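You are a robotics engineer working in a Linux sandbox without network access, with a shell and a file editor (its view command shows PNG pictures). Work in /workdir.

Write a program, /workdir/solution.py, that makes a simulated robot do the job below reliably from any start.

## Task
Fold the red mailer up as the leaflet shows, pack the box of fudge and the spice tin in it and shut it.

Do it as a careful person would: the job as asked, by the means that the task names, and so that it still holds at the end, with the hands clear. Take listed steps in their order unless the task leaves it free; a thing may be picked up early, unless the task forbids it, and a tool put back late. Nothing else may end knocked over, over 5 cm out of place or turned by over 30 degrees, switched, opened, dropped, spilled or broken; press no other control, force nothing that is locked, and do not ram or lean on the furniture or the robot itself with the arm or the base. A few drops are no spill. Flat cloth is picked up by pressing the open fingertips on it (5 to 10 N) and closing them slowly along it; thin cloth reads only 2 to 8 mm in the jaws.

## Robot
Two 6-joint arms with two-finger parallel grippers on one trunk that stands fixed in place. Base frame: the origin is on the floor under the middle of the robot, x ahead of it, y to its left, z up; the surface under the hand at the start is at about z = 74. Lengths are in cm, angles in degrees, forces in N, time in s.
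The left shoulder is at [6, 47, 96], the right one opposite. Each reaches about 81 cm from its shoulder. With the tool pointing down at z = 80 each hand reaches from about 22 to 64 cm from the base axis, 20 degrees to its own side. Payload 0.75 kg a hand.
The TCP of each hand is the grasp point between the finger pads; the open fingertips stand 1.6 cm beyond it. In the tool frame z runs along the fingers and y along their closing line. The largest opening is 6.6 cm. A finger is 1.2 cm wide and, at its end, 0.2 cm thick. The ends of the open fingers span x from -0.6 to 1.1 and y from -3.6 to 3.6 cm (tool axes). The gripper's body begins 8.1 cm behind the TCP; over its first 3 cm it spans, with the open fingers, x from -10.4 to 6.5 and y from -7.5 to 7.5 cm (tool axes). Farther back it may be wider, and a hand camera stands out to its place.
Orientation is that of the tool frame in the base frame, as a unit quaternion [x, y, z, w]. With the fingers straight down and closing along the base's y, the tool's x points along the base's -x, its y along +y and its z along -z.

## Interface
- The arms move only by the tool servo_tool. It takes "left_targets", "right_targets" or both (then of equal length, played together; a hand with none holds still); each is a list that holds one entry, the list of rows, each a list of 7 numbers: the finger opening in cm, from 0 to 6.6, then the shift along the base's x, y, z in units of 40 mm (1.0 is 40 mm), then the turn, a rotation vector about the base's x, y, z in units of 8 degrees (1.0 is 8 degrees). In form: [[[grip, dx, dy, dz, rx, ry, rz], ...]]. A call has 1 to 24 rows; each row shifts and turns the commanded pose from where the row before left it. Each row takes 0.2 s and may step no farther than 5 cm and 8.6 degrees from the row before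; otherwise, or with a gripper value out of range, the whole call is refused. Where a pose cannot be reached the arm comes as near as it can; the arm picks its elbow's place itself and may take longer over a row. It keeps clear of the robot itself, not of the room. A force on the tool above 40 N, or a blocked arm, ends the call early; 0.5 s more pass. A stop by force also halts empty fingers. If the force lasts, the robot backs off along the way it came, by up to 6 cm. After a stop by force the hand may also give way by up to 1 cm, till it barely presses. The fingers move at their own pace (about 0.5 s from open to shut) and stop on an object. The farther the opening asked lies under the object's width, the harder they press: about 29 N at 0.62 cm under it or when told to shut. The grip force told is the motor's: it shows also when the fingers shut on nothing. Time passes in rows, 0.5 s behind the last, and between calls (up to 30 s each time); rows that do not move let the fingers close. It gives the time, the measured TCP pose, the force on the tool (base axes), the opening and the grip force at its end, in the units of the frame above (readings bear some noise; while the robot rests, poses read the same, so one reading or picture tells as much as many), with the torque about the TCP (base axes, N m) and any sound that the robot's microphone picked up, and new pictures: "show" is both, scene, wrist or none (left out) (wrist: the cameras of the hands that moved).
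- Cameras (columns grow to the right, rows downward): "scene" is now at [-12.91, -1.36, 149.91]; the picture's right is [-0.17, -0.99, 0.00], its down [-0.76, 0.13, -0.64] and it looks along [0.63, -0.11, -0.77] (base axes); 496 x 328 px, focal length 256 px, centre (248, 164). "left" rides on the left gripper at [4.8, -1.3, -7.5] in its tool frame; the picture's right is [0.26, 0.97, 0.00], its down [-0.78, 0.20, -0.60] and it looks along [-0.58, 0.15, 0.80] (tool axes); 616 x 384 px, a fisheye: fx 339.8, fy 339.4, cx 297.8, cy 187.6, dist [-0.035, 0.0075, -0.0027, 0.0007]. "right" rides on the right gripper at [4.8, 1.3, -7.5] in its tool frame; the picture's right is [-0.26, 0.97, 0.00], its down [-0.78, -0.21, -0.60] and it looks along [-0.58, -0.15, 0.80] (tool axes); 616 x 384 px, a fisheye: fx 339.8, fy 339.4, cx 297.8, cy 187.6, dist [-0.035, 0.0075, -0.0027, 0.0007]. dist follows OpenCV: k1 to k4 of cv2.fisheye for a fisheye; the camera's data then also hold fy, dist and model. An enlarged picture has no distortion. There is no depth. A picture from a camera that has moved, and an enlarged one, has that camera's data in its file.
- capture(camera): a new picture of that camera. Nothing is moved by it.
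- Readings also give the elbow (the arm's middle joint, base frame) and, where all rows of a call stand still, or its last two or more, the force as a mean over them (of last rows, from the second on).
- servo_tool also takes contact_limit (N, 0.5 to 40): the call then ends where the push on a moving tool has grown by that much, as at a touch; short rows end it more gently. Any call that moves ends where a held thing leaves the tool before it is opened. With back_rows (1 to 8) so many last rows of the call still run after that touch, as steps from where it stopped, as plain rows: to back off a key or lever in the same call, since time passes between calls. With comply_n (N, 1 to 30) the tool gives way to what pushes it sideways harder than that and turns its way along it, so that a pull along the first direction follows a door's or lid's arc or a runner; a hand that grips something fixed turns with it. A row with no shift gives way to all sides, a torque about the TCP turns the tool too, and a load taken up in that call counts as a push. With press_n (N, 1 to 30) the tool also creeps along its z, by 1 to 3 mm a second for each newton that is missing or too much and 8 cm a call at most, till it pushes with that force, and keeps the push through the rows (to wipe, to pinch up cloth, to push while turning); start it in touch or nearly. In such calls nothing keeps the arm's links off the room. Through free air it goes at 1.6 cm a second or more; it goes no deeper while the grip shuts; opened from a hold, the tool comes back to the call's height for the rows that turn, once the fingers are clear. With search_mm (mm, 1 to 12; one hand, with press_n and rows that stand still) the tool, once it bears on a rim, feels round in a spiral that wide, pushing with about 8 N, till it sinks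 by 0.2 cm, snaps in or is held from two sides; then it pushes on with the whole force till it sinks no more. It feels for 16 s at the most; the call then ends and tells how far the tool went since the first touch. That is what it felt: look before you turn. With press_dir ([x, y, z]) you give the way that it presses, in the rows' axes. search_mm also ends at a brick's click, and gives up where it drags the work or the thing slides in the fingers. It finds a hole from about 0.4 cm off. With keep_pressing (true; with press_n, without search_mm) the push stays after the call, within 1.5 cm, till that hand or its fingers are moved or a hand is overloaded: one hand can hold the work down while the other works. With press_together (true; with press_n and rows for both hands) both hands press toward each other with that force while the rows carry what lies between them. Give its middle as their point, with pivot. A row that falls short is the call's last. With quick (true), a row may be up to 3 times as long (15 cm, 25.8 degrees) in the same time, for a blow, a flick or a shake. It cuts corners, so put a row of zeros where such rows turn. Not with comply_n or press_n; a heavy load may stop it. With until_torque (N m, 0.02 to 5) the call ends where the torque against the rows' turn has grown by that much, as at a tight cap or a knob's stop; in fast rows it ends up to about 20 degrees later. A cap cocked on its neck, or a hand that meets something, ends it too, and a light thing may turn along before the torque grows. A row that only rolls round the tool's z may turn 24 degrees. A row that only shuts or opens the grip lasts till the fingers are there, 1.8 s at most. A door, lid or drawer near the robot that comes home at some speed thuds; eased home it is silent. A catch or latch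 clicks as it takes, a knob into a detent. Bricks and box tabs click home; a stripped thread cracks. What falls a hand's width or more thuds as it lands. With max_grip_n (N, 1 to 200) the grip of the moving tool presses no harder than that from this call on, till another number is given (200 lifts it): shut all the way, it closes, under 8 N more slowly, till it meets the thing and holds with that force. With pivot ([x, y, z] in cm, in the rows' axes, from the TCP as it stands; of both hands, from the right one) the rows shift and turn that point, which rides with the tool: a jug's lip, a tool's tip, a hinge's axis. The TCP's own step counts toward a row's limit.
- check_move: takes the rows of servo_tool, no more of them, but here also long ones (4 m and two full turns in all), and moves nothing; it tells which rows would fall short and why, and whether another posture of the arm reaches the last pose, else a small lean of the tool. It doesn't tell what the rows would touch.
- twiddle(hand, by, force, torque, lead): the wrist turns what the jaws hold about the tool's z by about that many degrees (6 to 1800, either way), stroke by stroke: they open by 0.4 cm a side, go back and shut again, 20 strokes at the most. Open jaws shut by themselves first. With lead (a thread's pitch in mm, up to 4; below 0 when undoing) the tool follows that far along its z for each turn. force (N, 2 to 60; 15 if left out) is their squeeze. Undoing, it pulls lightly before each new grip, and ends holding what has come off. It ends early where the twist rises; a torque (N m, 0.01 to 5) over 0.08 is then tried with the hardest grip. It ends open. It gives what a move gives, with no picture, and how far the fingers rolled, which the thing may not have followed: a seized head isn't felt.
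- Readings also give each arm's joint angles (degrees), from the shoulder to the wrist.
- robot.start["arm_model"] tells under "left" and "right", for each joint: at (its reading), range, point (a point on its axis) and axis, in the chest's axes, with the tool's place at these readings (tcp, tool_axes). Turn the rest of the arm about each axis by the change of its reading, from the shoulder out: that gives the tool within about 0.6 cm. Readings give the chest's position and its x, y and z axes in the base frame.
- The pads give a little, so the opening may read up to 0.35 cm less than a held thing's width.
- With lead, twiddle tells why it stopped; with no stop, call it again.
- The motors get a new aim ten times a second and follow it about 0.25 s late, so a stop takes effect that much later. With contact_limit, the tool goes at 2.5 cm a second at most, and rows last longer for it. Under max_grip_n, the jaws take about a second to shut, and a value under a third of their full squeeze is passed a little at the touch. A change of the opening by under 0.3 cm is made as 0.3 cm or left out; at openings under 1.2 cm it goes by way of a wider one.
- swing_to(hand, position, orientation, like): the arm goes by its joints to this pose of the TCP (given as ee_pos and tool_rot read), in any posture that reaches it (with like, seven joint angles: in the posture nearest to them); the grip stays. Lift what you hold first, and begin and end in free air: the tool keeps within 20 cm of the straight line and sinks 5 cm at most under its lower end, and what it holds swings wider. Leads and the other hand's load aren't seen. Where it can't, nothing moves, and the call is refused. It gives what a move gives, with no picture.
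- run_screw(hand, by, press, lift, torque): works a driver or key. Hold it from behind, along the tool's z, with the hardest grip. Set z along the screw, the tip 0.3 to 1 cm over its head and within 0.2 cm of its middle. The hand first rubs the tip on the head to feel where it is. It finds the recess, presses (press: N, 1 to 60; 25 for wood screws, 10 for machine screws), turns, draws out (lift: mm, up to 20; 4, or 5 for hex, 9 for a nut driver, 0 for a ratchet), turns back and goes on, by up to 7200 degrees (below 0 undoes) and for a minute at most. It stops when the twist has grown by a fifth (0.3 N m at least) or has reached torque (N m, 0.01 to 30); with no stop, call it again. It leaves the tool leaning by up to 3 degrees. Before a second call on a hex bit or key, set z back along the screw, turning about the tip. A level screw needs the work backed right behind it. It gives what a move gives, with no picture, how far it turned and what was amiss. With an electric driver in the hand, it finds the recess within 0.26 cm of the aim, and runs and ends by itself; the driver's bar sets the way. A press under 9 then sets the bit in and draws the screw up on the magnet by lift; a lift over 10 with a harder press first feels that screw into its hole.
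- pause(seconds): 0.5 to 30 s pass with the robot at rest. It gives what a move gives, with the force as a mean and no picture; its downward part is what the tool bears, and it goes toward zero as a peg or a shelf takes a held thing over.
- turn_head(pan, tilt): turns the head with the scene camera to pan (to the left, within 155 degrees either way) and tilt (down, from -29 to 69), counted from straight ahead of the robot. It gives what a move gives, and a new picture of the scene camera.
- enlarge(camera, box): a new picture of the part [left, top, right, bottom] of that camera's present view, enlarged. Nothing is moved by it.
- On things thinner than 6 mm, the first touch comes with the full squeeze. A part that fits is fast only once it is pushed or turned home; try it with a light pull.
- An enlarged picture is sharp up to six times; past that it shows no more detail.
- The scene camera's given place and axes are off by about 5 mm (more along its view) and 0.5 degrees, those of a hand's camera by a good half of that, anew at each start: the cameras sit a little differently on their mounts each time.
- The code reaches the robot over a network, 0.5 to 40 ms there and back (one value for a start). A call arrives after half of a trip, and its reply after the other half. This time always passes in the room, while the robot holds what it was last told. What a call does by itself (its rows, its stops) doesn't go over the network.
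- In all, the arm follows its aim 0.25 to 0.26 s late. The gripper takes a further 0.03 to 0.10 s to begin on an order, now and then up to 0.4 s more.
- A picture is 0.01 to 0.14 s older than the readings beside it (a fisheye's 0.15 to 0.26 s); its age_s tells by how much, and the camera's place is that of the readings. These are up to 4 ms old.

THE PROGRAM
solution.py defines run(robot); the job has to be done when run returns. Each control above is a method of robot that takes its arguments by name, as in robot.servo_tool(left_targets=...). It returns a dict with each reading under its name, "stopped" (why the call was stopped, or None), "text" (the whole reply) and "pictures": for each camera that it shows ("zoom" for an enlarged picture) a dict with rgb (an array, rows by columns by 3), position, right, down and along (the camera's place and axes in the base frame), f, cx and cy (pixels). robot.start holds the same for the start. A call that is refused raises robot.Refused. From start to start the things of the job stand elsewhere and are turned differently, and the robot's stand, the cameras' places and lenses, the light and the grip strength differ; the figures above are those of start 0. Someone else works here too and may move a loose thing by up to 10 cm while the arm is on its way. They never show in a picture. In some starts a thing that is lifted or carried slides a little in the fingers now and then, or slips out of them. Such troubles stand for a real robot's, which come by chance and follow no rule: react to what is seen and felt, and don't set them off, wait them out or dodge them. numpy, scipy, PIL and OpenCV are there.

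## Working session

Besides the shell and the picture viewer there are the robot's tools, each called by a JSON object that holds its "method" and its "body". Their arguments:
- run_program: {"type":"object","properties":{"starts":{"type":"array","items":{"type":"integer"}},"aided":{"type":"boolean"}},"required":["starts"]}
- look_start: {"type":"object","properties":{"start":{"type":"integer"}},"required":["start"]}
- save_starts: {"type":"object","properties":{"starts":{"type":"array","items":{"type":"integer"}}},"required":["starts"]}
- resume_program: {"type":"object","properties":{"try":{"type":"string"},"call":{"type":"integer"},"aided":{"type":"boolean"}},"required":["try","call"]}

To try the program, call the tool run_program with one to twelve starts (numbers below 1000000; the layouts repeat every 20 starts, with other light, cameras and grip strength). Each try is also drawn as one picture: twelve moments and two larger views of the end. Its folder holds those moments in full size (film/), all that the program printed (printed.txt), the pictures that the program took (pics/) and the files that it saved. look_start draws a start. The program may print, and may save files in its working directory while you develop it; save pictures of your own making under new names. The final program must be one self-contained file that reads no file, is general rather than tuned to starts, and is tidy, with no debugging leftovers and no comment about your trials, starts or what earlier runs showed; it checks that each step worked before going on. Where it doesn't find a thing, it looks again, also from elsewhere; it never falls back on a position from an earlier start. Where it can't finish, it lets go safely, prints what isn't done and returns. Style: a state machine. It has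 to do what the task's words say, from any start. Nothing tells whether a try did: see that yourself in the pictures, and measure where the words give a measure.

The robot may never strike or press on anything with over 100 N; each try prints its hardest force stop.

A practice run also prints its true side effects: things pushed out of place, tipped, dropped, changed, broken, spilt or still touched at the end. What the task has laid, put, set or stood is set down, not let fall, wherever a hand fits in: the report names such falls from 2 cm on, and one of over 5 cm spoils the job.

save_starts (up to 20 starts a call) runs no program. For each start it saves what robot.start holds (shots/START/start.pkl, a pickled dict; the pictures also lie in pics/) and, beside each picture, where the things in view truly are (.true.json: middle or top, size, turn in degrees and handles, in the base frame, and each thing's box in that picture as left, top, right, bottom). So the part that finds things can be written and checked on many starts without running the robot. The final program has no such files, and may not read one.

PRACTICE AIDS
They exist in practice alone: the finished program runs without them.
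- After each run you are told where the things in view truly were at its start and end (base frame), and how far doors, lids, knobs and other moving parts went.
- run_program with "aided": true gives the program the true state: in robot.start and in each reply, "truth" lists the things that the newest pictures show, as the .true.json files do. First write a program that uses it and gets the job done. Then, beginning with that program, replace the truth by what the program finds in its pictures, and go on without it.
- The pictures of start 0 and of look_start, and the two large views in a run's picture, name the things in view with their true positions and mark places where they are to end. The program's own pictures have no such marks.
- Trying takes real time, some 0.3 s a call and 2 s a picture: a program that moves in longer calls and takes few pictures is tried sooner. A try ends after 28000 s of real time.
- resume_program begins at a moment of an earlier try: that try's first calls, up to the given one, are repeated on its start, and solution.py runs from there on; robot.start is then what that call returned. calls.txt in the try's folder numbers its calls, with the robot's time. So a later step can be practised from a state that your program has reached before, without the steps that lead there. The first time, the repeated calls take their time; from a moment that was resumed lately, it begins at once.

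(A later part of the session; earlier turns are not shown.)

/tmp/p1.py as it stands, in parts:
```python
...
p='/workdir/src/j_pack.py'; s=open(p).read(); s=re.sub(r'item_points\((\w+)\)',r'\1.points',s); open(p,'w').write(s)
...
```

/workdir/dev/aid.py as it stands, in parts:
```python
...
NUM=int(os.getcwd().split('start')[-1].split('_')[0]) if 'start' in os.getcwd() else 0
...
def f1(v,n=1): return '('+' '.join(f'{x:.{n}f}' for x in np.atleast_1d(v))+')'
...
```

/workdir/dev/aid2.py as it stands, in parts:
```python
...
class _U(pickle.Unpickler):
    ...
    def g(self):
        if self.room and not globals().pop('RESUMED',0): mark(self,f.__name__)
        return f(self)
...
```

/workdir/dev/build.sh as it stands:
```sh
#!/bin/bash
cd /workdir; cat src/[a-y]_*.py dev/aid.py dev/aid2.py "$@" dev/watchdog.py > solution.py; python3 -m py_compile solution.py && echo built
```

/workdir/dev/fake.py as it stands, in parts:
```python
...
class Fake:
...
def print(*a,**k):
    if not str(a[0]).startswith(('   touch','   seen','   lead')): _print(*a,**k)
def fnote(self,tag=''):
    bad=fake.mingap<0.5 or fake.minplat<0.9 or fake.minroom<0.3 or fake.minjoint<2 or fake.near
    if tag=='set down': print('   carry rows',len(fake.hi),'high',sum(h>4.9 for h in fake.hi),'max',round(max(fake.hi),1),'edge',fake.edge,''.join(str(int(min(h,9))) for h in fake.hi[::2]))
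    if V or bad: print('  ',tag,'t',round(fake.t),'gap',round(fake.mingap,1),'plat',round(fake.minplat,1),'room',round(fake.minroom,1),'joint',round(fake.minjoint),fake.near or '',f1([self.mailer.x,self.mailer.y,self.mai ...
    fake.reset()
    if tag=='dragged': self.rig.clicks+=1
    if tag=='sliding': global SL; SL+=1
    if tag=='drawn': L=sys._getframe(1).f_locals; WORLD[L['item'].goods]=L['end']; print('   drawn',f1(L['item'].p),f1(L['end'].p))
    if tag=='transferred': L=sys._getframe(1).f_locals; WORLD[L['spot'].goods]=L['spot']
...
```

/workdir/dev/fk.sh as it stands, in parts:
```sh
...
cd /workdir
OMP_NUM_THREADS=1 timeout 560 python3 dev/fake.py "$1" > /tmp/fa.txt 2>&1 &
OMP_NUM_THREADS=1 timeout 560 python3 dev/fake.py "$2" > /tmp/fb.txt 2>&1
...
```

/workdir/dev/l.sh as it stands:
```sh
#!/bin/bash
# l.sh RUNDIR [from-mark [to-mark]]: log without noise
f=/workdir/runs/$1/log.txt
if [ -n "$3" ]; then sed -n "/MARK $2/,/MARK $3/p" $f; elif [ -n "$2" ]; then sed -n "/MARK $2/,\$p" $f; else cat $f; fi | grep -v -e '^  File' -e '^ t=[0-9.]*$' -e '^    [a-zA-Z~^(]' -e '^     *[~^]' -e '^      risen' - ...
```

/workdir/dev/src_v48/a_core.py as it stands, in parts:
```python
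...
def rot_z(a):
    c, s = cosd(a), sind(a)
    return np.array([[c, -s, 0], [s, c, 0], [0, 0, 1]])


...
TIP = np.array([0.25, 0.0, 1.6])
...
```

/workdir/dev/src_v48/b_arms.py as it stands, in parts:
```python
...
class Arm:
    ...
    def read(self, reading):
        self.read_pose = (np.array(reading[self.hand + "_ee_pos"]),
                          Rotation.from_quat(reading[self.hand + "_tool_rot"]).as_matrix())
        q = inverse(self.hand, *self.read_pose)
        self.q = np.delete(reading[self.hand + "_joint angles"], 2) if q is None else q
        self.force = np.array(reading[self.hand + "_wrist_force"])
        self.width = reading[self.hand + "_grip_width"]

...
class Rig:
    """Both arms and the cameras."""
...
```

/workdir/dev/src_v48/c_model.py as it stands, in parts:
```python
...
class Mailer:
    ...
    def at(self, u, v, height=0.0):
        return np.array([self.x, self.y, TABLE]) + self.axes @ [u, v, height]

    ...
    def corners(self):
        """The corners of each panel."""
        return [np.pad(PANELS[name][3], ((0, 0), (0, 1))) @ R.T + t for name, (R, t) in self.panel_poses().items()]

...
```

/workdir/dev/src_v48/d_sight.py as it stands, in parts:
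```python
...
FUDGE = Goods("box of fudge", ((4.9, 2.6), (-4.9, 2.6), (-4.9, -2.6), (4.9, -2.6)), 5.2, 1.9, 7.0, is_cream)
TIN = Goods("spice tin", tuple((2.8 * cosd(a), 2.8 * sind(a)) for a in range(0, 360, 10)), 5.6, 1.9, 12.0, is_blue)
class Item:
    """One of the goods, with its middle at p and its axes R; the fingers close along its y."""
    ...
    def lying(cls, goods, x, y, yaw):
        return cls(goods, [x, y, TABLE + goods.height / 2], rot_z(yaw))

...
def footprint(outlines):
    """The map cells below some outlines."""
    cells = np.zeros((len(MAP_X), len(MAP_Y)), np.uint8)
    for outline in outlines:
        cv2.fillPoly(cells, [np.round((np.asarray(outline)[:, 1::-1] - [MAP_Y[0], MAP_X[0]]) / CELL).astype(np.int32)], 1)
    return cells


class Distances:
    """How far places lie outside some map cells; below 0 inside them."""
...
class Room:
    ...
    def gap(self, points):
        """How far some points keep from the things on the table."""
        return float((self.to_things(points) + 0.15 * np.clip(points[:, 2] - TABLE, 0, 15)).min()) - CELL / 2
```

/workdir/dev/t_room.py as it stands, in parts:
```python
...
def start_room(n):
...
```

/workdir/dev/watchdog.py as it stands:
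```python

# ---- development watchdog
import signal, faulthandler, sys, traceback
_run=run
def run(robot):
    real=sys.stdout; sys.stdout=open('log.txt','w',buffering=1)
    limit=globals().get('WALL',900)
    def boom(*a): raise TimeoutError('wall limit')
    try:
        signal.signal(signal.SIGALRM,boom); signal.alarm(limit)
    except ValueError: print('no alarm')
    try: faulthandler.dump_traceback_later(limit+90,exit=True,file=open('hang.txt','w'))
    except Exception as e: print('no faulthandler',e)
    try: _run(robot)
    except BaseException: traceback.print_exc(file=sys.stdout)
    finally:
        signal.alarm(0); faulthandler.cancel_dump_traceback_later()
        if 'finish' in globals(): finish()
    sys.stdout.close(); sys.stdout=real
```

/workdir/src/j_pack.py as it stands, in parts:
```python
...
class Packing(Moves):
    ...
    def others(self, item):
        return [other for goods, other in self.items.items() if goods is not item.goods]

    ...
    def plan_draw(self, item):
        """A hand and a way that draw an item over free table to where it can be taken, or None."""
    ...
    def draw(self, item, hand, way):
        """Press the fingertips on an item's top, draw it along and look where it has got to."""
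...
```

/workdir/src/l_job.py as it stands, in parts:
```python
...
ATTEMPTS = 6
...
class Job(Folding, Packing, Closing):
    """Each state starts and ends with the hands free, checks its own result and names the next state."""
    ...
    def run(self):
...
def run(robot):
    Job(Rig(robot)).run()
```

```bash
cd /workdir; python3 - <<'E'
s=open('dev/fake.py').read()
s=s.replace("""WORLD[L['item'].goods]=L['end']; print('   drawn',f1(L['item'].p),f1(L['end'].p))""","""I=L['item']; WORLD[I.goods]=Item(I.goods,I.p+(L['way'][-1][0]+L['way'][-1][1]@TIP-L['way'][0][0]-L['way'][0][1]@TIP),I.R); print('   drawn',L['hand'],f1(I.p),f1(WORLD[I.goods].p))""")
s=s.replace("'   lead')","'   lead','   wedge')")
open('dev/fake.py','w').write(s)
open('dev/fake2.py','w').write('''
# goods at random places when packing starts
exec(open('/workdir/dev/fake.py').read().split("for n in eval(sys.argv[1]):")[0].replace("V=len(sys.argv)>2","V=False"))
import copy, io, contextlib
rng=np.random.default_rng(int(sys.argv[3]))
_pg=Job.pack_goods
for n in eval(sys.argv[1]):
    S,cam,m,items,room=start_room(n); WORLD={i.goods:i for i in items}; fake=Fake(S); J=Job(Rig(fake)); LOOKS=SL=0
    Job.pack_goods=lambda s: None
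    with contextlib.redirect_stdout(io.StringIO()): J.run()
    J0,fake0,W0=J,fake,dict(WORLD)
    print('== layout',n,f1([J.mailer.x,J.mailer.y,J.mailer.yaw]),[f1(i.p[:2]) for i in J.items.values()],flush=True)
    card=Distances(footprint(J.mailer.corners()))
    for k in range(int(sys.argv[2])):
        memo={id(x):x for x in (FUDGE,TIN,J0.room,S)}
        J,fake=copy.deepcopy((J0,fake0),memo); WORLD=dict(W0); g=(FUDGE,TIN)[k%2]
        for _ in range(500):
            if k%4<2: p=J.mailer.at(*rng.uniform([-17,-11],[17,14]))
            else: p=J.items[g].p+rng.uniform(5,10)*rot_z(rng.uniform(0,360))[:,0]
            it=Item.lying(g,*p[:2],rng.uniform(0,180))
            if card(it.points).min()>0.3 and J.room.past_edge(it.points).max()<0 and J.room.gap(it.points)>0.5 and all(cdist(it.points,o.points).min()>0.5 and np.linalg.norm(it.p-o.p)>5 for o in J.others(it)): break
        J.items[g]=WORLD[g]=it; out=io.StringIO(); t0=time.time(); res='ok'
        with contextlib.redirect_stdout(out):
            try: _pg(J)
            except Trouble as e: res='FAIL '+str(e)+' @ '+' > '.join(f.name for f in traceback.extract_tb(sys.exc_info()[2])[1:])
        L=[l.strip() for l in out.getvalue().split('\\n') if l.strip() and not l.startswith('   carry')]
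        uv=(it.p-J0.mailer.at(0,0))@J0.mailer.axes
        print(' ',g.name[-5:],f1(it.p[:2],0),'uv',f1(uv[:2],0),'yaw',f1(it.yaw,0),res,'cpu',round(time.time()-t0),'|',' ; '.join(l[:(14 if l.startswith(('shift','drawn')) else 110)] for l in L)[:260],flush=True)
''')
E
(OMP_NUM_THREADS=1 timeout 550 python3 dev/fake2.py "[15,3]" 16 1 > /tmp/ga.txt 2>&1 &  OMP_NUM_THREADS=1 timeout 550 python3 dev/fake2.py "[14,5]" 16 2 > /tmp/gb.txt 2>&1; wait); cat /tmp/ga.txt /tmp/gb.txt | cut -c1-300
```

```text
== layout 15 (36.0 12.0 -75.0) ['(54.0 39.0)', '(42.0 43.0)']
  fudge (48 15) uv (0 13) yaw (26) ok cpu 3 | 
  e tin (37 -4) uv (15 -3) yaw (76) ok cpu 6 | shift spice ti
  fudge (54 34) uv (-16 23) yaw (97) ok cpu 2 | 
  e tin (44 37) uv (-22 14) yaw (55) ok cpu 4 | 
  fudge (47 -1) uv (16 7) yaw (97) ok cpu 3 | shift box of f
  e tin (34 28) uv (-16 2) yaw (83) ok cpu 5 | shift spice ti ; transferred t 681 gap 9 plat 3.3 room 9 joint 23 {'l:spice tin': 0.1} (36.0 12.0 -75.0)
  fudge (51 35) uv (-18 20) yaw (153) ok cpu 4 | 
  e tin (41 51) uv (-36 15) yaw (151) ok cpu 4 | 
  fudge (42 26) uv (-12 9) yaw (123) ok cpu 13 | 
  e tin (50 3) uv (12 11) yaw (85) FAIL the spice tin is out of reach @ pack_goods > shift > move_box_from cpu 15 | 
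  fudge (50 34) uv (-18 19) yaw (145) ok cpu 3 | 
  e tin (48 51) uv (-35 21) yaw (87) ok cpu 4 | 
  fudge (37 29) uv (-16 6) yaw (165) ok cpu 11 | 
  e tin (50 4) uv (11 11) yaw (119) FAIL the spice tin is out of reach @ pack_goods > shift > move_box_from cpu 17 | 
  fudge (55 33) uv (-15 23) yaw (38) ok cpu 2 | 
  e tin (38 47) uv (-33 11) yaw (57) ok cpu 4 | 
== layout 3 (36.5 12.0 -75.0) ['(42.0 45.0)', '(58.0 43.0)']
  fudge (40 -4) uv (16 -1) yaw (53) FAIL the box of fudge is out of reach @ pack_goods > shift > move_box_from cpu 0 | 
  e tin (32 -1) uv (12 -8) yaw (132) ok cpu 2 | 
  fudge (37 49) uv (-35 10) yaw (42) ok cpu 2 | 
  e tin (51 49) uv (-32 23) yaw (175) ok cpu 2 | 
  fudge (47 25) uv (-10 14) yaw (136) ok cpu 3 | 
  e tin (49 16) uv (-0 13) yaw (51) ok cpu 3 | 
  fudge (34 48) uv (-36 7) yaw (38) ok cpu 2 | 
  e tin (57 53) uv (-34 31) yaw (153) ok cpu 2 | 
  fudge (45 29) uv (-14 13) yaw (97) ok cpu 5 | 
  e tin (49 -1) uv (15 9) yaw (121) ok cpu 4 | shift spice ti ; transferred t 741 gap 9 plat 7.4 room 9 joint 14 {'r:spice tin': -0.1} (36.5 12.0 -75.0)
  fudge (38 49) uv (-36 12) yaw (17) ok cpu 2 | 
  e tin (57 51) uv (-32 30) yaw (48) ok cpu 2 | 
  fudge (37 -1) uv (13 -3) yaw (4) FAIL could not pack the goods @ pack_goods cpu 17 | drawn right (3 ; drawn right (3 ; drawn right (4 ; drawn right (3 ; drawn right (4 ; drawn right (3 ; drawn right (4 ; drawn right (3 ; drawn right (4 ; drawn right (3 ; drawn right (4 ; drawn right (3 ; drawn rig
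  e tin (30 -1) uv (11 -9) yaw (17) ok cpu 2 | 
  fudge (42 35) uv (-21 12) yaw (61) ok cpu 4 | 
  e tin (54 47) uv (-29 26) yaw (61) ok cpu 2 | 
== layout 14 (34.0 4.0 -90.0) ['(53.9 -14.8)', '(36.0 37.0)']
  fudge (47 -1) uv (5 13) yaw (123) FAIL the box of fudge is out of reach @ pack_goods > shift > move_box_from cpu 1 | 
  e tin (45 4) uv (0 11) yaw (140) FAIL the spice tin is out of reach @ pack_goods > shift > move_box_from cpu 19 | 
  fudge (42 34) uv (-30 8) yaw (85) ok cpu 6 | 
  e tin (58 -19) uv (23 24) yaw (122) ok cpu 3 | 
  fudge (45 6) uv (-2 11) yaw (110) FAIL the box of fudge is out of reach @ pack_goods > shift > move_box_from cpu 4 | 
  e tin (45 5) uv (-1 11) yaw (150) FAIL the spice tin is out of reach @ pack_goods > shift > move_box_from cpu 20 | 
  fudge (43 36) uv (-32 9) yaw (107) ok cpu 5 | 
  e tin (47 -10) uv (14 13) yaw (35) ok cpu 3 | 
  fudge (47 4) uv (0 13) yaw (41) FAIL the box of fudge is out of reach @ pack_goods > shift > move_box_from cpu 2 | 
  e tin (46 11) uv (-7 12) yaw (141) FAIL the spice tin is out of reach @ pack_goods > shift > move_box_from cpu 30 | 
  fudge (35 42) uv (-38 1) yaw (2) ok cpu 6 | 
  e tin (45 -11) uv (15 11) yaw (57) ok cpu 4 | shift spice ti
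  fudge (33 19) uv (-15 -1) yaw (66) ok cpu 6 | shift box of f
  e tin (24 -12) uv (16 -10) yaw (38) ok cpu 3 | 
  fudge (37 29) uv (-25 3) yaw (12) ok cpu 6 | 
  e tin (48 -13) uv (17 14) yaw (120) ok cpu 5 | 
== layout 5 (36.0 6.0 -85.0) ['(54.0 -15.0)', '(46.0 37.0)']
  fudge (48 22) uv (-15 13) yaw (111) ok cpu 6 | shift box of f
  e tin (30 20) uv (-14 -5) yaw (112) ok cpu 2 | 
  fudge (39 39) uv (-33 6) yaw (145) ok cpu 3 | 
  e tin (45 -18) uv (24 7) yaw (143) ok cpu 4 | 
  fudge (49 10) uv (-3 13) yaw (109) ok cpu 7 | drawn left (49
  e tin (28 -11) uv (16 -10) yaw (159) ok cpu 3 | 
  fudge (44 29) uv (-23 10) yaw (35) ok cpu 3 | 
  e tin (52 -7) uv (15 15) yaw (19) ok cpu 4 | 
  fudge (46 24) uv (-17 12) yaw (121) ok cpu 6 | shift box of f
  e tin (29 -5) uv (11 -8) yaw (174) ok cpu 4 | shift spice ti
  fudge (46 47) uv (-40 14) yaw (115) ok cpu 3 | 
  e tin (52 -21) uv (29 13) yaw (16) ok cpu 3 | 
  fudge (33 -10) uv (16 -4) yaw (47) ok cpu 6 | drawn right (3 ; drawn right (3
  e tin (30 -10) uv (15 -7) yaw (93) ok cpu 4 | shift spice ti
  fudge (38 37) uv (-31 4) yaw (164) ok cpu 3 | 
  e tin (60 -21) uv (29 22) yaw (20) ok cpu 2 | 
```

```bash
cd /workdir; cat > dev/e1.py <<'E'
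WALL=900; ATTEMPTS=4
def _fw(self):
    """stop here"""
    return None
Job.front_wall=_fw
_ct=Job.clear_table
def _ct2(self):
    """set the goods aside"""
    if NUM not in (49,63) and not getattr(self,'tested',0):
        self.tested=1
        for g in (TIN,FUDGE):
            it=self.items[g]; opt=self.plan_draw(it)
            print('draw',g.name,f1(it.p),opt and (opt[0],f1(opt[1][0][0]),f1(opt[1][-1][0])))
            if opt: self.draw(it,*opt)
        return None
    return _ct(self)
Job.clear_table=_ct2
E
grep -n "NUM" dev/aid.py | head -3; dev/build.sh dev/e1.py
```

```text
5:NUM=int(os.getcwd().split('start')[-1].split('_')[0]) if 'start' in os.getcwd() else 0
built
```

{"method": "run_program", "body": {"starts": [49,63,22,27,30], "aided": true}}

```text
start 49: the program ran to its end; ended at 158 s after 89 calls; force stops 0; side effects: none; picture: runs/049_start49/film.png
truly, at the start (base frame, cm): red mailer middle [35.1, 18.1, 74.1], turned -123.0 degrees; box of fudge middle [41.1, -9.7, 74.9], turned 100.0 degrees; red mailer inside top [35.4, 17.9, 74.3], turned -123.0 degrees; spice tin middle [53.4, -7.6, 74.9], turned -18.0 degrees; red mailer left inner wall middle [45.6, 34.2, 74.1], turned to 0.0 degrees (shut 90.0, open 0.0); red mailer left wall top middle [43.6, 31.2, 74.1], turned to 0.0 degrees (shut 90.0, open 0.0); red mailer left outer wall middle [41.7, 28.2, 74.1], turned to -0.0 degrees (shut 90.0, open 0.0); red mailer left front ear middle [33.9, 31.9, 74.1], turned to -0.0 degrees (shut 90.0, open 0.0); red mailer left back ear middle [48.1, 22.6, 74.1], turned to 0.0 degrees (shut 90.0, open 0.0); red mailer right inner wall middle [24.5, 2.0, 74.1], turned to 0.0 degrees (shut 90.0, open 0.0); red mailer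 front wall middle [27.8, 22.8, 74.1], turned to 0.0 degrees (shut 90.0, open 0.0); red mailer left lid wing middle [54.9, 17.2, 74.1], turned to 0.0 degrees (shut 90.0, open 0.0); red mailer right wall top middle [26.5, 5.0, 74.1], turned to 0.0 degrees (shut 90.0, open 0.0); red mailer back wall middle [42.3, 13.4, 74.1], turned to -0.0 degrees (shut 90.0, open 0.0); red mailer right back ear middle [36.2, 4.3, 74.1], turned to 0.0 degrees (shut 90.0, open 0.0); red mailer right outer wall middle [28.4, 8.0, 74.1], turned to -0.0 degrees (shut 90.0, open 0.0)
truly, at the end (base frame, cm): red mailer middle [35.1, 18.1, 74.2], turned -123.0 degrees; box of fudge middle [56.2, 39.2, 74.9], turned 141.0 degrees; red mailer inside top [35.4, 17.9, 74.3], turned -123.0 degrees; spice tin middle [29.7, 43.4, 74.9], turned 48.0 degrees; red mailer left front ear middle [33.9, 31.9, 74.2], turned to 0.0 degrees (shut 90.0, open 0.0); red mailer front wall middle [27.8, 22.8, 74.2], turned to 0.0 degrees (shut 90.0, open 0.0); red mailer left outer wall middle [41.7, 28.2, 74.2], turned to 0.0 degrees (shut 90.0, open 0.0); red mailer left wall top middle [43.6, 31.2, 74.2], turned to -0.0 degrees (shut 90.0, open 0.0); red mailer left inner wall middle [45.6, 34.2, 74.2], turned to -0.0 degrees (shut 90.0, open 0.0); red mailer left back ear middle [48.1, 22.6, 74.2], turned to 0.0 degrees (shut 90.0, open 0.0); red mailer right front ear middle [22.0, 13.6, 74.2], turned to 0.0 degrees (shut 90.0, open 0.0); red mailer back wall middle [42.3, 13.4, 74.2], turned to -0.0 degrees (shut 90.0, open 0.0); red mailer right outer wall middle [28.4, 8.0, 74.2], turned to 0.0 degrees (shut 90.0, open 0.0); red mailer right inner wall middle [24.5, 2.0, 74.2], turned to -0.0 degrees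 (shut 90.0, open 0.0); red mailer right lid wing middle [43.9, 0.3, 74.2], turned to -0.0 degrees (shut 90.0, open 0.0); red mailer right wall top middle [26.5, 5.0, 74.2], turned to -0.0 degrees (shut 90.0, open 0.0)
truly, parts that move: red mailer left inner wall turns from 90 (shut) to 0 (open) degrees: 0 at the start, 0 to 0 on the way, -0 at the end; red mailer left wall top turns from 90 (shut) to 0 (open) degrees: 0 at the start, 0 to 0 on the way, -0 at the end; red mailer left outer wall turns from 90 (shut) to 0 (open) degrees: -0 at the start, -0 to -0 on the way, 0 at the end; red mailer left front ear turns from 90 (shut) to 0 (open) degrees: -0 at the start, -0 to -0 on the way, 0 at the end; red mailer left back ear turns from 90 (shut) to 0 (open) degrees: 0 at the start, 0 to 0 on the way, 0 at the end; red mailer right inner wall turns from 90 (shut) to 0 (open) degrees: 0 at the start, 0 to 0 on the way, -0 at the end; red mailer front wall turns from 90 (shut) to 0 (open) degrees: 0 at the start, 0 to 0 on the way, 0 at the end; red mailer left lid wing turns from 90 (shut) to 0 (open) degrees: 0 at the start, 0 to 0 on the way, -0 at the end

start 63: the program ran to its end; ended at 155 s after 91 calls; force stops 0; side effects: none; picture: runs/049_start63/film.png
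truly, at the start (base frame, cm): red mailer middle [40.9, 19.2, 74.1], turned -68.0 degrees; box of fudge middle [36.0, -2.6, 74.9], turned 10.0 degrees; red mailer inside top [41.2, 19.4, 74.3], turned -68.0 degrees; spice tin middle [60.9, -5.5, 74.9], turned -155.0 degrees; red mailer left outer wall middle [36.3, 30.4, 74.1], turned to -0.0 degrees (shut 90.0, open 0.0); red mailer left wall top middle [34.9, 33.8, 74.1], turned to 0.0 degrees (shut 90.0, open 0.0); red mailer left back ear middle [44.6, 32.5, 74.1], turned to 0.0 degrees (shut 90.0, open 0.0); red mailer left inner wall middle [33.6, 37.0, 74.1], turned to 0.0 degrees (shut 90.0, open 0.0); red mailer left front ear middle [28.9, 26.1, 74.1], turned to -0.0 degrees (shut 90.0, open 0.0); red mailer left lid wing middle [52.9, 35.1, 74.1], turned to 0.0 degrees (shut 90.0, open 0.0); red mailer back wall middle [48.9, 22.5, 74.1], turned to -0.0 degrees (shut 90.0, open 0.0); red mailer front wall middle [32.9, 16.0, 74.1], turned to 0.0 degrees (shut 90.0, open 0.0); red mailer lid middle [56.7, 25.7, 74.1], turned to -0.0 degrees (shut 90.0, open 0.0); red mailer right back ear middle [52.9, 12.4, 74.1], turned to 0.0 degrees (shut 90.0, open 0.0); red mailer tuck flap middle [64.2, 28.8, 74.1], turned to -0.0 degrees (shut 90.0, open 0.0); red mailer right outer wall middle [45.4, 8.0, 74.1], turned to -0.0 degrees (shut 90.0, open 0.0)
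truly, at the end (base frame, cm): red mailer middle [41.0, 19.2, 74.2], turned -67.0 degrees; box of fudge middle [45.2, 43.5, 74.9], turned 25.0 degrees; red mailer inside top [41.3, 19.4, 74.3], turned -67.0 degrees; spice tin middle [61.5, 41.7, 74.9], turned -72.0 degrees; red mailer left wall top middle [34.9, 33.7, 74.2], turned to 0.0 degrees (shut 90.0, open 0.0); red mailer left inner wall middle [33.5, 37.0, 74.2], turned to -0.0 degrees (shut 90.0, open 0.0); red mailer left outer wall middle [36.3, 30.4, 74.2], turned to 0.0 degrees (shut 90.0, open 0.0); red mailer left front ear middle [28.9, 26.0, 74.2], turned to 0.0 degrees (shut 90.0, open 0.0); red mailer left back ear middle [44.6, 32.6, 74.2], turned to 0.0 degrees (shut 90.0, open 0.0); red mailer front wall middle [33.0, 15.9, 74.2], turned to 0.0 degrees (shut 90.0, open 0.0); red mailer back wall middle [49.0, 22.6, 74.1], turned to -0.0 degrees (shut 90.0, open 0.0); red mailer left lid wing middle [52.9, 35.2, 74.2], turned to 0.0 degrees (shut 90.0, open 0.0); red mailer right front ear middle [37.3, 5.9, 74.2], turned to 0.0 degrees (shut 90.0, open 0.0); red mailer lid middle [56.8, 25.9, 74.2], turned to 0.0 degrees (shut 90.0, open 0.0); red mailer right outer wall middle [45.7, 8.1, 74.2], turned to -0.0 degrees (shut 90.0, open 0.0); red mailer right inner wall middle [48.4, 1.5, 74.1], turned to 0.0 degrees (shut 90.0, open 0.0)
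truly, parts that move: red mailer left outer wall turns from 90 (shut) to 0 (open) degrees: -0 at the start, -0 to -0 on the way, 0 at the end; red mailer left wall top turns from 90 (shut) to 0 (open) degrees: 0 at the start, 0 to 0 on the way, 0 at the end; red mailer left back ear turns from 90 (shut) to 0 (open) degrees: 0 at the start, 0 to 0 on the way, 0 at the end; red mailer left inner wall turns from 90 (shut) to 0 (open) degrees: 0 at the start, 0 to 0 on the way, -0 at the end; red mailer left front ear turns from 90 (shut) to 0 (open) degrees: -0 at the start, -0 to -0 on the way, 0 at the end; red mailer left lid wing turns from 90 (shut) to 0 (open) degrees: 0 at the start, 0 to 0 on the way, 0 at the end; red mailer back wall turns from 90 (shut) to 0 (open) degrees: -0 at the start, -0 to -0 on the way, -0 at the end; red mailer front wall turns from 90 (shut) to 0 (open) degrees: 0 at the start, 0 to 0 on the way, 0 at the end

start 22: the program ran to its end; ended at 78 s after 36 calls; force stops 0; side effects: none; picture: runs/049_start22/film.png
truly, at the start (base frame, cm): red mailer middle [42.0, 14.8, 74.1], turned -66.0 degrees; box of fudge middle [36.7, -13.7, 74.9], turned 39.0 degrees; red mailer inside top [42.4, 14.9, 74.3], turned -66.0 degrees; spice tin middle [66.1, -13.9, 74.9], turned 101.0 degrees; red mailer front wall middle [34.2, 11.2, 74.1], turned to 0.0 degrees (shut 90.0, open 0.0); red mailer left front ear middle [29.8, 21.2, 74.1], turned to -0.0 degrees (shut 90.0, open 0.0); red mailer right front ear middle [38.8, 1.4, 74.1], turned to -0.0 degrees (shut 90.0, open 0.0); red mailer left outer wall middle [37.1, 25.8, 74.1], turned to -0.0 degrees (shut 90.0, open 0.0); red mailer left wall top middle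 [35.6, 29.1, 74.1], turned to 0.0 degrees (shut 90.0, open 0.0); red mailer right outer wall middle [47.0, 3.8, 74.1], turned to -0.0 degrees (shut 90.0, open 0.0); red mailer left inner wall middle [34.1, 32.3, 74.1], turned to 0.0 degrees (shut 90.0, open 0.0); red mailer back wall middle [49.9, 18.4, 74.1], turned to -0.0 degrees (shut 90.0, open 0.0); red mailer right wall top middle [48.5, 0.5, 74.1], turned to 0.0 degrees (shut 90.0, open 0.0); red mailer left back ear middle [45.3, 28.2, 74.1], turned to 0.0 degrees (shut 90.0, open 0.0); red mailer right inner wall middle [50.0, -2.7, 74.1], turned to 0.0 degrees (shut 90.0, open 0.0); red mailer right back ear middle [54.3, 8.4, 74.1], turned to 0.0 degrees (shut 90.0, open 0.0)
truly, at the end (base frame, cm): red mailer middle [42.0, 14.8, 74.1], turned -66.0 degrees; box of fudge middle [34.9, -9.5, 74.9], turned 24.0 degrees; red mailer inside top [42.4, 14.9, 74.3], turned -66.0 degrees; spice tin middle [60.9, -15.9, 74.9], turned 100.0 degrees; red mailer left inner wall middle [34.1, 32.3, 74.1], turned to 0.0 degrees (shut 90.0, open 0.0); red mailer left wall top middle [35.6, 29.1, 74.1], turned to 0.0 degrees (shut 90.0, open 0.0); red mailer left outer wall middle [37.1, 25.8, 74.1], turned to -0.0 degrees (shut 90.0, open 0.0); red mailer left back ear middle [45.3, 28.2, 74.1], turned to 0.0 degrees (shut 90.0, open 0.0); red mailer left front ear middle [29.8, 21.2, 74.1], turned to -0.0 degrees (shut 90.0, open 0.0); red mailer left lid wing middle [53.5, 31.0, 74.1], turned to 0.0 degrees (shut 90.0, open 0.0)
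truly, parts that move: red mailer front wall turns from 90 (shut) to 0 (open) degrees: 0 at the start, 0 to 0 on the way, 0 at the end; red mailer left front ear turns from 90 (shut) to 0 (open) degrees: -0 at the start, -0 to -0 on the way, -0 at the end; red mailer right front ear turns from 90 (shut) to 0 (open) degrees: -0 at the start, -0 to -0 on the way, -0 at the end; red mailer left outer wall turns from 90 (shut) to 0 (open) degrees: -0 at the start, -0 to -0 on the way, -0 at the end; red mailer left wall top turns from 90 (shut) to 0 (open) degrees: 0 at the start, 0 to 0 on the way, 0 at the end; red mailer right outer wall turns from 90 (shut) to 0 (open) degrees: -0 at the start, -0 to -0 on the way, -0 at the end; red mailer left inner wall turns from 90 (shut) to 0 (open) degrees: 0 at the start, 0 to 0 on the way, 0 at the end; red mailer back wall turns from 90 (shut) to 0 (open) degrees: -0 at the start, -0 to -0 on the way, -0 at the end

start 27: the program ran to its end; ended at 79 s after 36 calls; force stops 0; side effects: none; picture: runs/049_start27/film.png
truly, at the start (base frame, cm): red mailer middle [35.7, 18.1, 74.1], turned -80.0 degrees; box of fudge middle [60.3, -8.1, 74.9], turned -101.0 degrees; red mailer inside top [36.1, 18.2, 74.3], turned -80.0 degrees; spice tin middle [40.7, -13.2, 74.9], turned -173.0 degrees; red mailer left outer wall middle [33.6, 30.0, 74.1], turned to -0.0 degrees (shut 90.0, open 0.0); red mailer left front ear middle [25.5, 27.3, 74.1], turned to -0.0 degrees (shut 90.0, open 0.0); red mailer left wall top middle [33.0, 33.6, 74.1], turned to 0.0 degrees (shut 90.0, open 0.0); red mailer front wall middle [27.2, 16.6, 74.1], turned to 0.0 degrees (shut 90.0, open 0.0); red mailer left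 back ear middle [42.2, 30.3, 74.1], turned to 0.0 degrees (shut 90.0, open 0.0); red mailer back wall middle [44.3, 19.6, 74.1], turned to -0.0 degrees (shut 90.0, open 0.0); red mailer left inner wall middle [32.4, 37.0, 74.1], turned to 0.0 degrees (shut 90.0, open 0.0); red mailer right outer wall middle [37.8, 6.2, 74.1], turned to -0.0 degrees (shut 90.0, open 0.0); red mailer left lid wing middle [50.9, 31.0, 74.1], turned to 0.0 degrees (shut 90.0, open 0.0); red mailer right front ear middle [29.2, 5.9, 74.1], turned to -0.0 degrees (shut 90.0, open 0.0); red mailer lid middle [52.6, 21.1, 74.1], turned to -0.0 degrees (shut 90.0, open 0.0); red mailer right back ear middle [46.0, 8.9, 74.1], turned to 0.0 degrees (shut 90.0, open 0.0)
truly, at the end (base frame, cm): red mailer middle [35.7, 18.1, 74.1], turned -80.0 degrees; box of fudge middle [57.0, -10.6, 74.9], turned -102.0 degrees; red mailer inside top [36.1, 18.2, 74.3], turned -80.0 degrees; spice tin middle [37.3, -15.9, 74.9], turned -173.0 degrees; red mailer left inner wall middle [32.4, 37.0, 74.1], turned to 0.0 degrees (shut 90.0, open 0.0); red mailer left wall top middle [33.0, 33.6, 74.1], turned to 0.0 degrees (shut 90.0, open 0.0); red mailer left outer wall middle [33.6, 30.0, 74.1], turned to -0.0 degrees (shut 90.0, open 0.0); red mailer left front ear middle [25.5, 27.3, 74.1], turned to -0.0 degrees (shut 90.0, open 0.0); red mailer left back ear middle [42.2, 30.3, 74.1], turned to 0.0 degrees (shut 90.0, open 0.0); red mailer left lid wing middle [50.9, 31.0, 74.1], turned to 0.0 degrees (shut 90.0, open 0.0); red mailer front wall middle [27.2, 16.6, 74.1], turned to 0.0 degrees (shut 90.0, open 0.0); red mailer back wall middle [44.3, 19.6, 74.1], turned to -0.0 degrees (shut 90.0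, open 0.0)
truly, parts that move: red mailer left outer wall turns from 90 (shut) to 0 (open) degrees: -0 at the start, -0 to -0 on the way, -0 at the end; red mailer left front ear turns from 90 (shut) to 0 (open) degrees: -0 at the start, -0 to -0 on the way, -0 at the end; red mailer left wall top turns from 90 (shut) to 0 (open) degrees: 0 at the start, 0 to 0 on the way, 0 at the end; red mailer front wall turns from 90 (shut) to 0 (open) degrees: 0 at the start, 0 to 0 on the way, 0 at the end; red mailer left back ear turns from 90 (shut) to 0 (open) degrees: 0 at the start, 0 to 0 on the way, 0 at the end; red mailer back wall turns from 90 (shut) to 0 (open) degrees: -0 at the start, -0 to -0 on the way, -0 at the end; red mailer left inner wall turns from 90 (shut) to 0 (open) degrees: 0 at the start, 0 to 0 on the way, 0 at the end; red mailer right outer wall turns from 90 (shut) to 0 (open) degrees: -0 at the start, -0 to -0 on the way, -0 at the end

start 30: the program ran to its end; ended at 78 s after 35 calls; force stops 0; side effects: none; picture: runs/049_start30/film.png
truly, at the start (base frame, cm): red mailer middle [33.0, 22.6, 74.1], turned -88.0 degrees; box of fudge middle [44.4, -1.8, 74.9], turned -110.0 degrees; red mailer inside top [33.4, 22.6, 74.3], turned -88.0 degrees; spice tin middle [53.8, -3.9, 74.9], turned 113.0 degrees; red mailer right inner wall middle [33.8, 3.4, 74.1], turned to 0.0 degrees (shut 90.0, open 0.0); red mailer right wall top middle [33.6, 6.9, 74.1], turned to 0.0 degrees (shut 90.0, open 0.0); red mailer right outer wall middle [33.5, 10.5, 74.1], turned to -0.0 degrees (shut 90.0, open 0.0); red mailer right back ear middle [41.9, 12.1, 74.1], turned to 0.0 degrees (shut 90.0, open 0.0); red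 mailer right front ear middle [24.9, 11.4, 74.1], turned to -0.0 degrees (shut 90.0, open 0.0); red mailer right lid wing middle [50.5, 13.2, 74.1], turned to 0.0 degrees (shut 90.0, open 0.0); red mailer left outer wall middle [32.5, 34.7, 74.1], turned to -0.0 degrees (shut 90.0, open 0.0); red mailer left back ear middle [41.0, 33.8, 74.1], turned to 0.0 degrees (shut 90.0, open 0.0); red mailer back wall middle [41.7, 22.9, 74.1], turned to -0.0 degrees (shut 90.0, open 0.0); red mailer left wall top middle [32.3, 38.3, 74.1], turned to 0.0 degrees (shut 90.0, open 0.0); red mailer front wall middle [24.4, 22.2, 74.1], turned to 0.0 degrees (shut 90.0, open 0.0); red mailer left inner wall middle [32.2, 41.8, 74.1], turned to 0.0 degrees (shut 90.0, open 0.0)
truly, at the end (base frame, cm): red mailer middle [33.0, 22.6, 74.1], turned -88.0 degrees; box of fudge middle [41.3, -4.6, 74.9], turned -110.0 degrees; red mailer inside top [33.4, 22.6, 74.3], turned -88.0 degrees; spice tin middle [49.5, -6.9, 74.9], turned 113.0 degrees; red mailer left inner wall middle [32.2, 41.8, 74.1], turned to 0.0 degrees (shut 90.0, open 0.0); red mailer left wall top middle [32.3, 38.3, 74.1], turned to 0.0 degrees (shut 90.0, open 0.0); red mailer left outer wall middle [32.5, 34.7, 74.1], turned to -0.0 degrees (shut 90.0, open 0.0); red mailer left front ear middle [24.0, 33.1, 74.1], turned to -0.0 degrees (shut 90.0, open 0.0); red mailer left back ear middle [41.0, 33.8, 74.1], turned to 0.0 degrees (shut 90.0, open 0.0); red mailer front wall middle [24.4, 22.2, 74.1], turned to 0.0 degrees (shut 90.0, open 0.0); red mailer left lid wing middle [49.7, 33.4, 74.1], turned to 0.0 degrees (shut 90.0, open 0.0); red mailer back wall middle [41.7, 22.9, 74.1], turned to -0.0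 degrees (shut 90.0, open 0.0); red mailer lid middle [50.1, 23.3, 74.1], turned to -0.0 degrees (shut 90.0, open 0.0)
truly, parts that move: red mailer right inner wall turns from 90 (shut) to 0 (open) degrees: 0 at the start, 0 to 0 on the way, 0 at the end; red mailer right wall top turns from 90 (shut) to 0 (open) degrees: 0 at the start, 0 to 0 on the way, 0 at the end; red mailer right outer wall turns from 90 (shut) to 0 (open) degrees: -0 at the start, -0 to -0 on the way, -0 at the end; red mailer right back ear turns from 90 (shut) to 0 (open) degrees: 0 at the start, 0 to 0 on the way, 0 at the end; red mailer right front ear turns from 90 (shut) to 0 (open) degrees: -0 at the start, -0 to -0 on the way, -0 at the end; red mailer right lid wing turns from 90 (shut) to 0 (open) degrees: 0 at the start, 0 to 0 on the way, 0 at the end; red mailer left outer wall turns from 90 (shut) to 0 (open) degrees: -0 at the start, -0 to -0 on the way, -0 at the end; red mailer left back ear turns from 90 (shut) to 0 (open) degrees: 0 at the start, 0 to 0 on the way, 0 at the end
```

```bash
cd /workdir; for s in 49 63; do echo == $s; W=200 dev/l.sh 049_start$s clear_table | grep -v -e "seen" -e look | tail -19; done; for s in 22 27 30; do grep -e ^draw -e "^on top" runs/049_start$s/log.txt | cut -c1-180; done
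```

```text
== 49
#### MARK clear_table t 24.6 call 14 wall 50 cpu 4 (34.7 18.1 -123.0)
   shift box of fudge left 33.0 (41.0 -9.6 74.9) to (56.0 39.0 75.0) (-39.1) for left
on table t=41.9 | l (40.87 -10.36 0.40) F(-2 6 12) g6.59 | r (31.21 -21.53 19.22) F(-1 -2 -0) g6.59
gripped t=46.7 | l (40.53 -10.06 0.41) F(4 -5 0) g5.11 || dge=(40.6, -9.7, 75, 100, 0)
set down t=55.7 | l (56.03 38.96 0.36) F(-3 2 10) g5.11 || dge=(56.2, 39.2, 75, 141, 1)
transferred t=62.4 | l (56.13 39.42 9.41) F(-1 -1 -3) g6.59 || dge=(56.2, 39.2, 74.9, 141, 0)
   shift spice tin right 13.0 (53.5 -7.5 75.0) to (40.0 -1.0 75.0) (23.5) for left
on table t=85.8 | l (30.78 31.69 19.89) F(0 -1 -1) g6.59 | r (53.10 -7.53 0.38) F(-4 -4 5) g6.59
gripped t=89.9 | r (52.83 -7.61 0.39) F(5 3 -0) g5.49 || tin=(53.4, -7.9, 75, -18, 0)
set down t=96.5 | r (39.80 -0.79 0.56) F(-0 -1 8) g5.49 || tin=(40.3, -0.9, 75.2, 4, 5) || M=(35.1, 18.1, 74.2, -123, 0)
transferred t=103.0 | r (39.33 -1.30 8.75) F(0 -0 -2) g6.59
   shift spice tin left 13.0 (40.0 -1.0 75.0) to (30.0 43.0 75.0) (50.5) for left
on table t=131.2 | l (40.37 -1.04 0.09) F(-1 -2 14) g6.59 | r (30.94 -21.96 19.93) F(1 0 -0) g6.59
gripped t=135.6 | l (40.12 -0.75 0.14) F(-1 -1 1) g5.49 || tin=(40.2, -0.6, 75.2, 5, 5)
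set down t=144.2 | l (29.51 43.25 -0.01) F(-1 0 8) g5.49 || tin=(29.8, 43.4, 75.2, 47, 5)
transferred t=150.5 | l (29.47 43.29 10.21) F(-0 0 -2) g6.59 | r (30.92 -22.01 20.07) F(2 1 -0) g6.59 || tin=(29.7, 43.4, 74.9, 48, 0)
The mailer is folded, packed and shut.
END t 158.2 calls 89 wall 253
== 63
   shift box of fudge left 13.0 (36.3 -2.9 74.9) to (46.0 43.0 75.0) (24.3) for left
on table t=46.2 | l (36.46 -3.34 0.21) F(0 -3 14) g6.59 | r (31.17 -21.44 19.42) F(-0 -2 0) g6.59
gripped t=50.7 | l (36.22 -3.11 0.21) F(2 -4 -0) g5.11 || dge=(36, -2.6, 75, 10, 0)
set down t=59.4 | l (45.72 43.11 0.22) F(-1 1 9) g5.11 || dge=(45.2, 43.5, 74.9, 25, 0)
transferred t=66.0 | l (45.43 42.93 9.93) F(-1 -1 -2) g6.59
   shift spice tin right 38.0 (61.0 -6.0 75.0) to (40.0 -1.0 75.0) (83.5) for left
on table t=84.4 | l (30.80 31.94 19.60) F(2 -1 -1) g6.59 | r (61.32 -5.51 0.60) F(-5 -6 14) g6.59
pushed on t=86.2
pushed on t=87.9
gripped t=92.1 | r (60.85 -5.60 0.62) F(5 3 2) g5.47 || tin=(60.7, -5.4, 75, -155, 0)
set down t=99.4 | r (40.10 -0.14 0.65) F(1 -1 5) g5.47 || tin=(40.1, -0.1, 75, -117, 1)
transferred t=105.6 | l (30.71 31.92 19.70) F(2 -1 -0) g6.59 | r (39.97 -1.01 8.88) F(-1 -0 -1) g6.59 || tin=(40.1, -0.1, 74.9, -117, 0) || M=(41, 19.2, 74.2, -67, 0)
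   shift spice tin left 13.0 (40.0 -1.0 75.0) to (62.0 41.0 75.0) (53.9) for left
on table t=127.3 | l (40.50 -0.68 0.27) F(-1 -1 13) g6.59 | r (30.92 -21.86 20.01) F(1 1 -1) g6.59
gripped t=131.3 | l (40.35 -0.47 0.27) F(1 -2 -0) g5.51 || tin=(40, 0, 75, -117, 0)
set down t=139.7 | l (62.14 41.12 0.13) F(-0 -0 1) g5.51 || tin=(61.6, 41.7, 75.2, -72, 1)
transferred t=146.5 | l (61.64 41.19 9.33) F(1 -0 -2) g6.59 | r (30.91 -21.91 20.15) F(1 0 -0) g6.59 || tin=(61.5, 41.7, 74.9, -72, 0)
The mailer is folded, packed and shut.
END t 154.9 calls 91 wall 238
draw spice tin (66.0 -14.5 75.0) ('right', '(65.4 -14.8 77.7)', '(61.1 -16.3 77.8)')
on top t=39.4 | l (31.10 31.61 19.50) e(0.16 -0.15 0.13) F(-2 0 -0) g6.60 | r (66.20 -14.37 2.35) e(0.00 0.00 0.00) F(-1 -1 6) g1.04 || tin=(66.2, -13.8, 74.9, 101.0, 0)
drawn t=42.9 | r (61.95 -16.10 2.16) e(0.00 0.00 0.00) F(0 -0 11) g1.04 || tin=(61.8, -15.6, 74.9, 101.0, 0)
draw box of fudge (36.4 -14.0 74.9) ('right', '(36.6 -13.9 77.8)', '(34.1 -9.5 77.8)')
on top t=64.6 | l (31.25 31.65 19.18) e(0.13 -0.19 0.10) F(-1 1 -0) g6.60 | r (36.20 -14.55 1.95) e(0.00 0.00 0.00) F(-1 -1 0) g0.94 || dge=(36.6, -13.7, 74.9, 39.0, 0) || tin=(60.
drawn t=68.1 | r (34.40 -9.29 1.91) e(0.00 0.00 0.00) F(-3 -5 7) g0.94 || dge=(34.9, -9.5, 74.9, 24.0, 0)
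draw spice tin (41.3 -13.8 74.9) ('right', '(41.5 -13.6 77.8)', '(37.7 -16.8 77.8)')
on top t=39.9 | l (31.14 31.52 19.23) e(0.15 -0.22 0.10) F(-0 1 1) g6.60 | r (41.03 -14.25 1.82) e(0.00 0.00 0.00) F(-1 -1 1) g0.95 || tin=(40.6, -13.3, 74.9, -173.0, 0)
drawn t=43.4 | r (38.45 -15.83 1.84) e(0.00 0.00 0.00) F(5 4 10) g0.95 || tin=(37.7, -15.5, 74.9, -173.0, 0)
draw box of fudge (60.8 -8.6 74.9) ('right', '(60.3 -8.9 77.7)', '(56.8 -11.9 77.8)')
on top t=66.2 | l (31.24 31.42 19.34) e(0.15 -0.18 0.09) F(-0 2 -0) g6.60 | r (61.02 -8.80 2.11) e(0.00 0.00 0.00) F(-1 -1 4) g1.05 || dge=(60.4, -8.1, 74.9, -101.0, 0) || tin=(37.
drawn t=69.7 | r (56.82 -11.69 1.89) e(0.00 0.00 0.00) F(-4 -2 5) g1.05 || dge=(57.0, -10.5, 74.9, -102.0, 0)
draw spice tin (54.0 -4.5 75.0) ('right', '(53.8 -4.7 77.8)', '(50.3 -7.6 77.8)')
on top t=37.8 | l (31.34 31.76 19.53) e(0.18 -0.17 0.05) F(-1 1 0) g6.59 | r (54.18 -4.70 2.03) e(0.00 0.00 0.00) F(-5 -2 2) g1.01
drawn t=41.4 | r (50.32 -7.28 1.86) e(0.00 0.00 0.00) F(1 -1 9) g1.01 || tin=(49.9, -6.5, 74.9, 113.0, 0)
draw box of fudge (44.5 -2.3 74.9) ('right', '(44.6 -2.2 77.8)', '(40.8 -5.3 77.8)')
on top t=64.4 | l (31.19 31.59 19.27) e(0.13 -0.19 0.07) F(-1 1 1) g6.59 | r (44.56 -2.21 1.92) e(0.00 0.00 0.00) F(1 0 7) g0.97 || tin=(49.5, -6.9, 74.9, 113.0, 0)
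drawn t=67.9 | r (40.80 -5.42 1.89) e(0.00 0.00 0.00) F(5 4 5) g0.97 || dge=(41.3, -4.6, 74.9, -110.0, 0)
```

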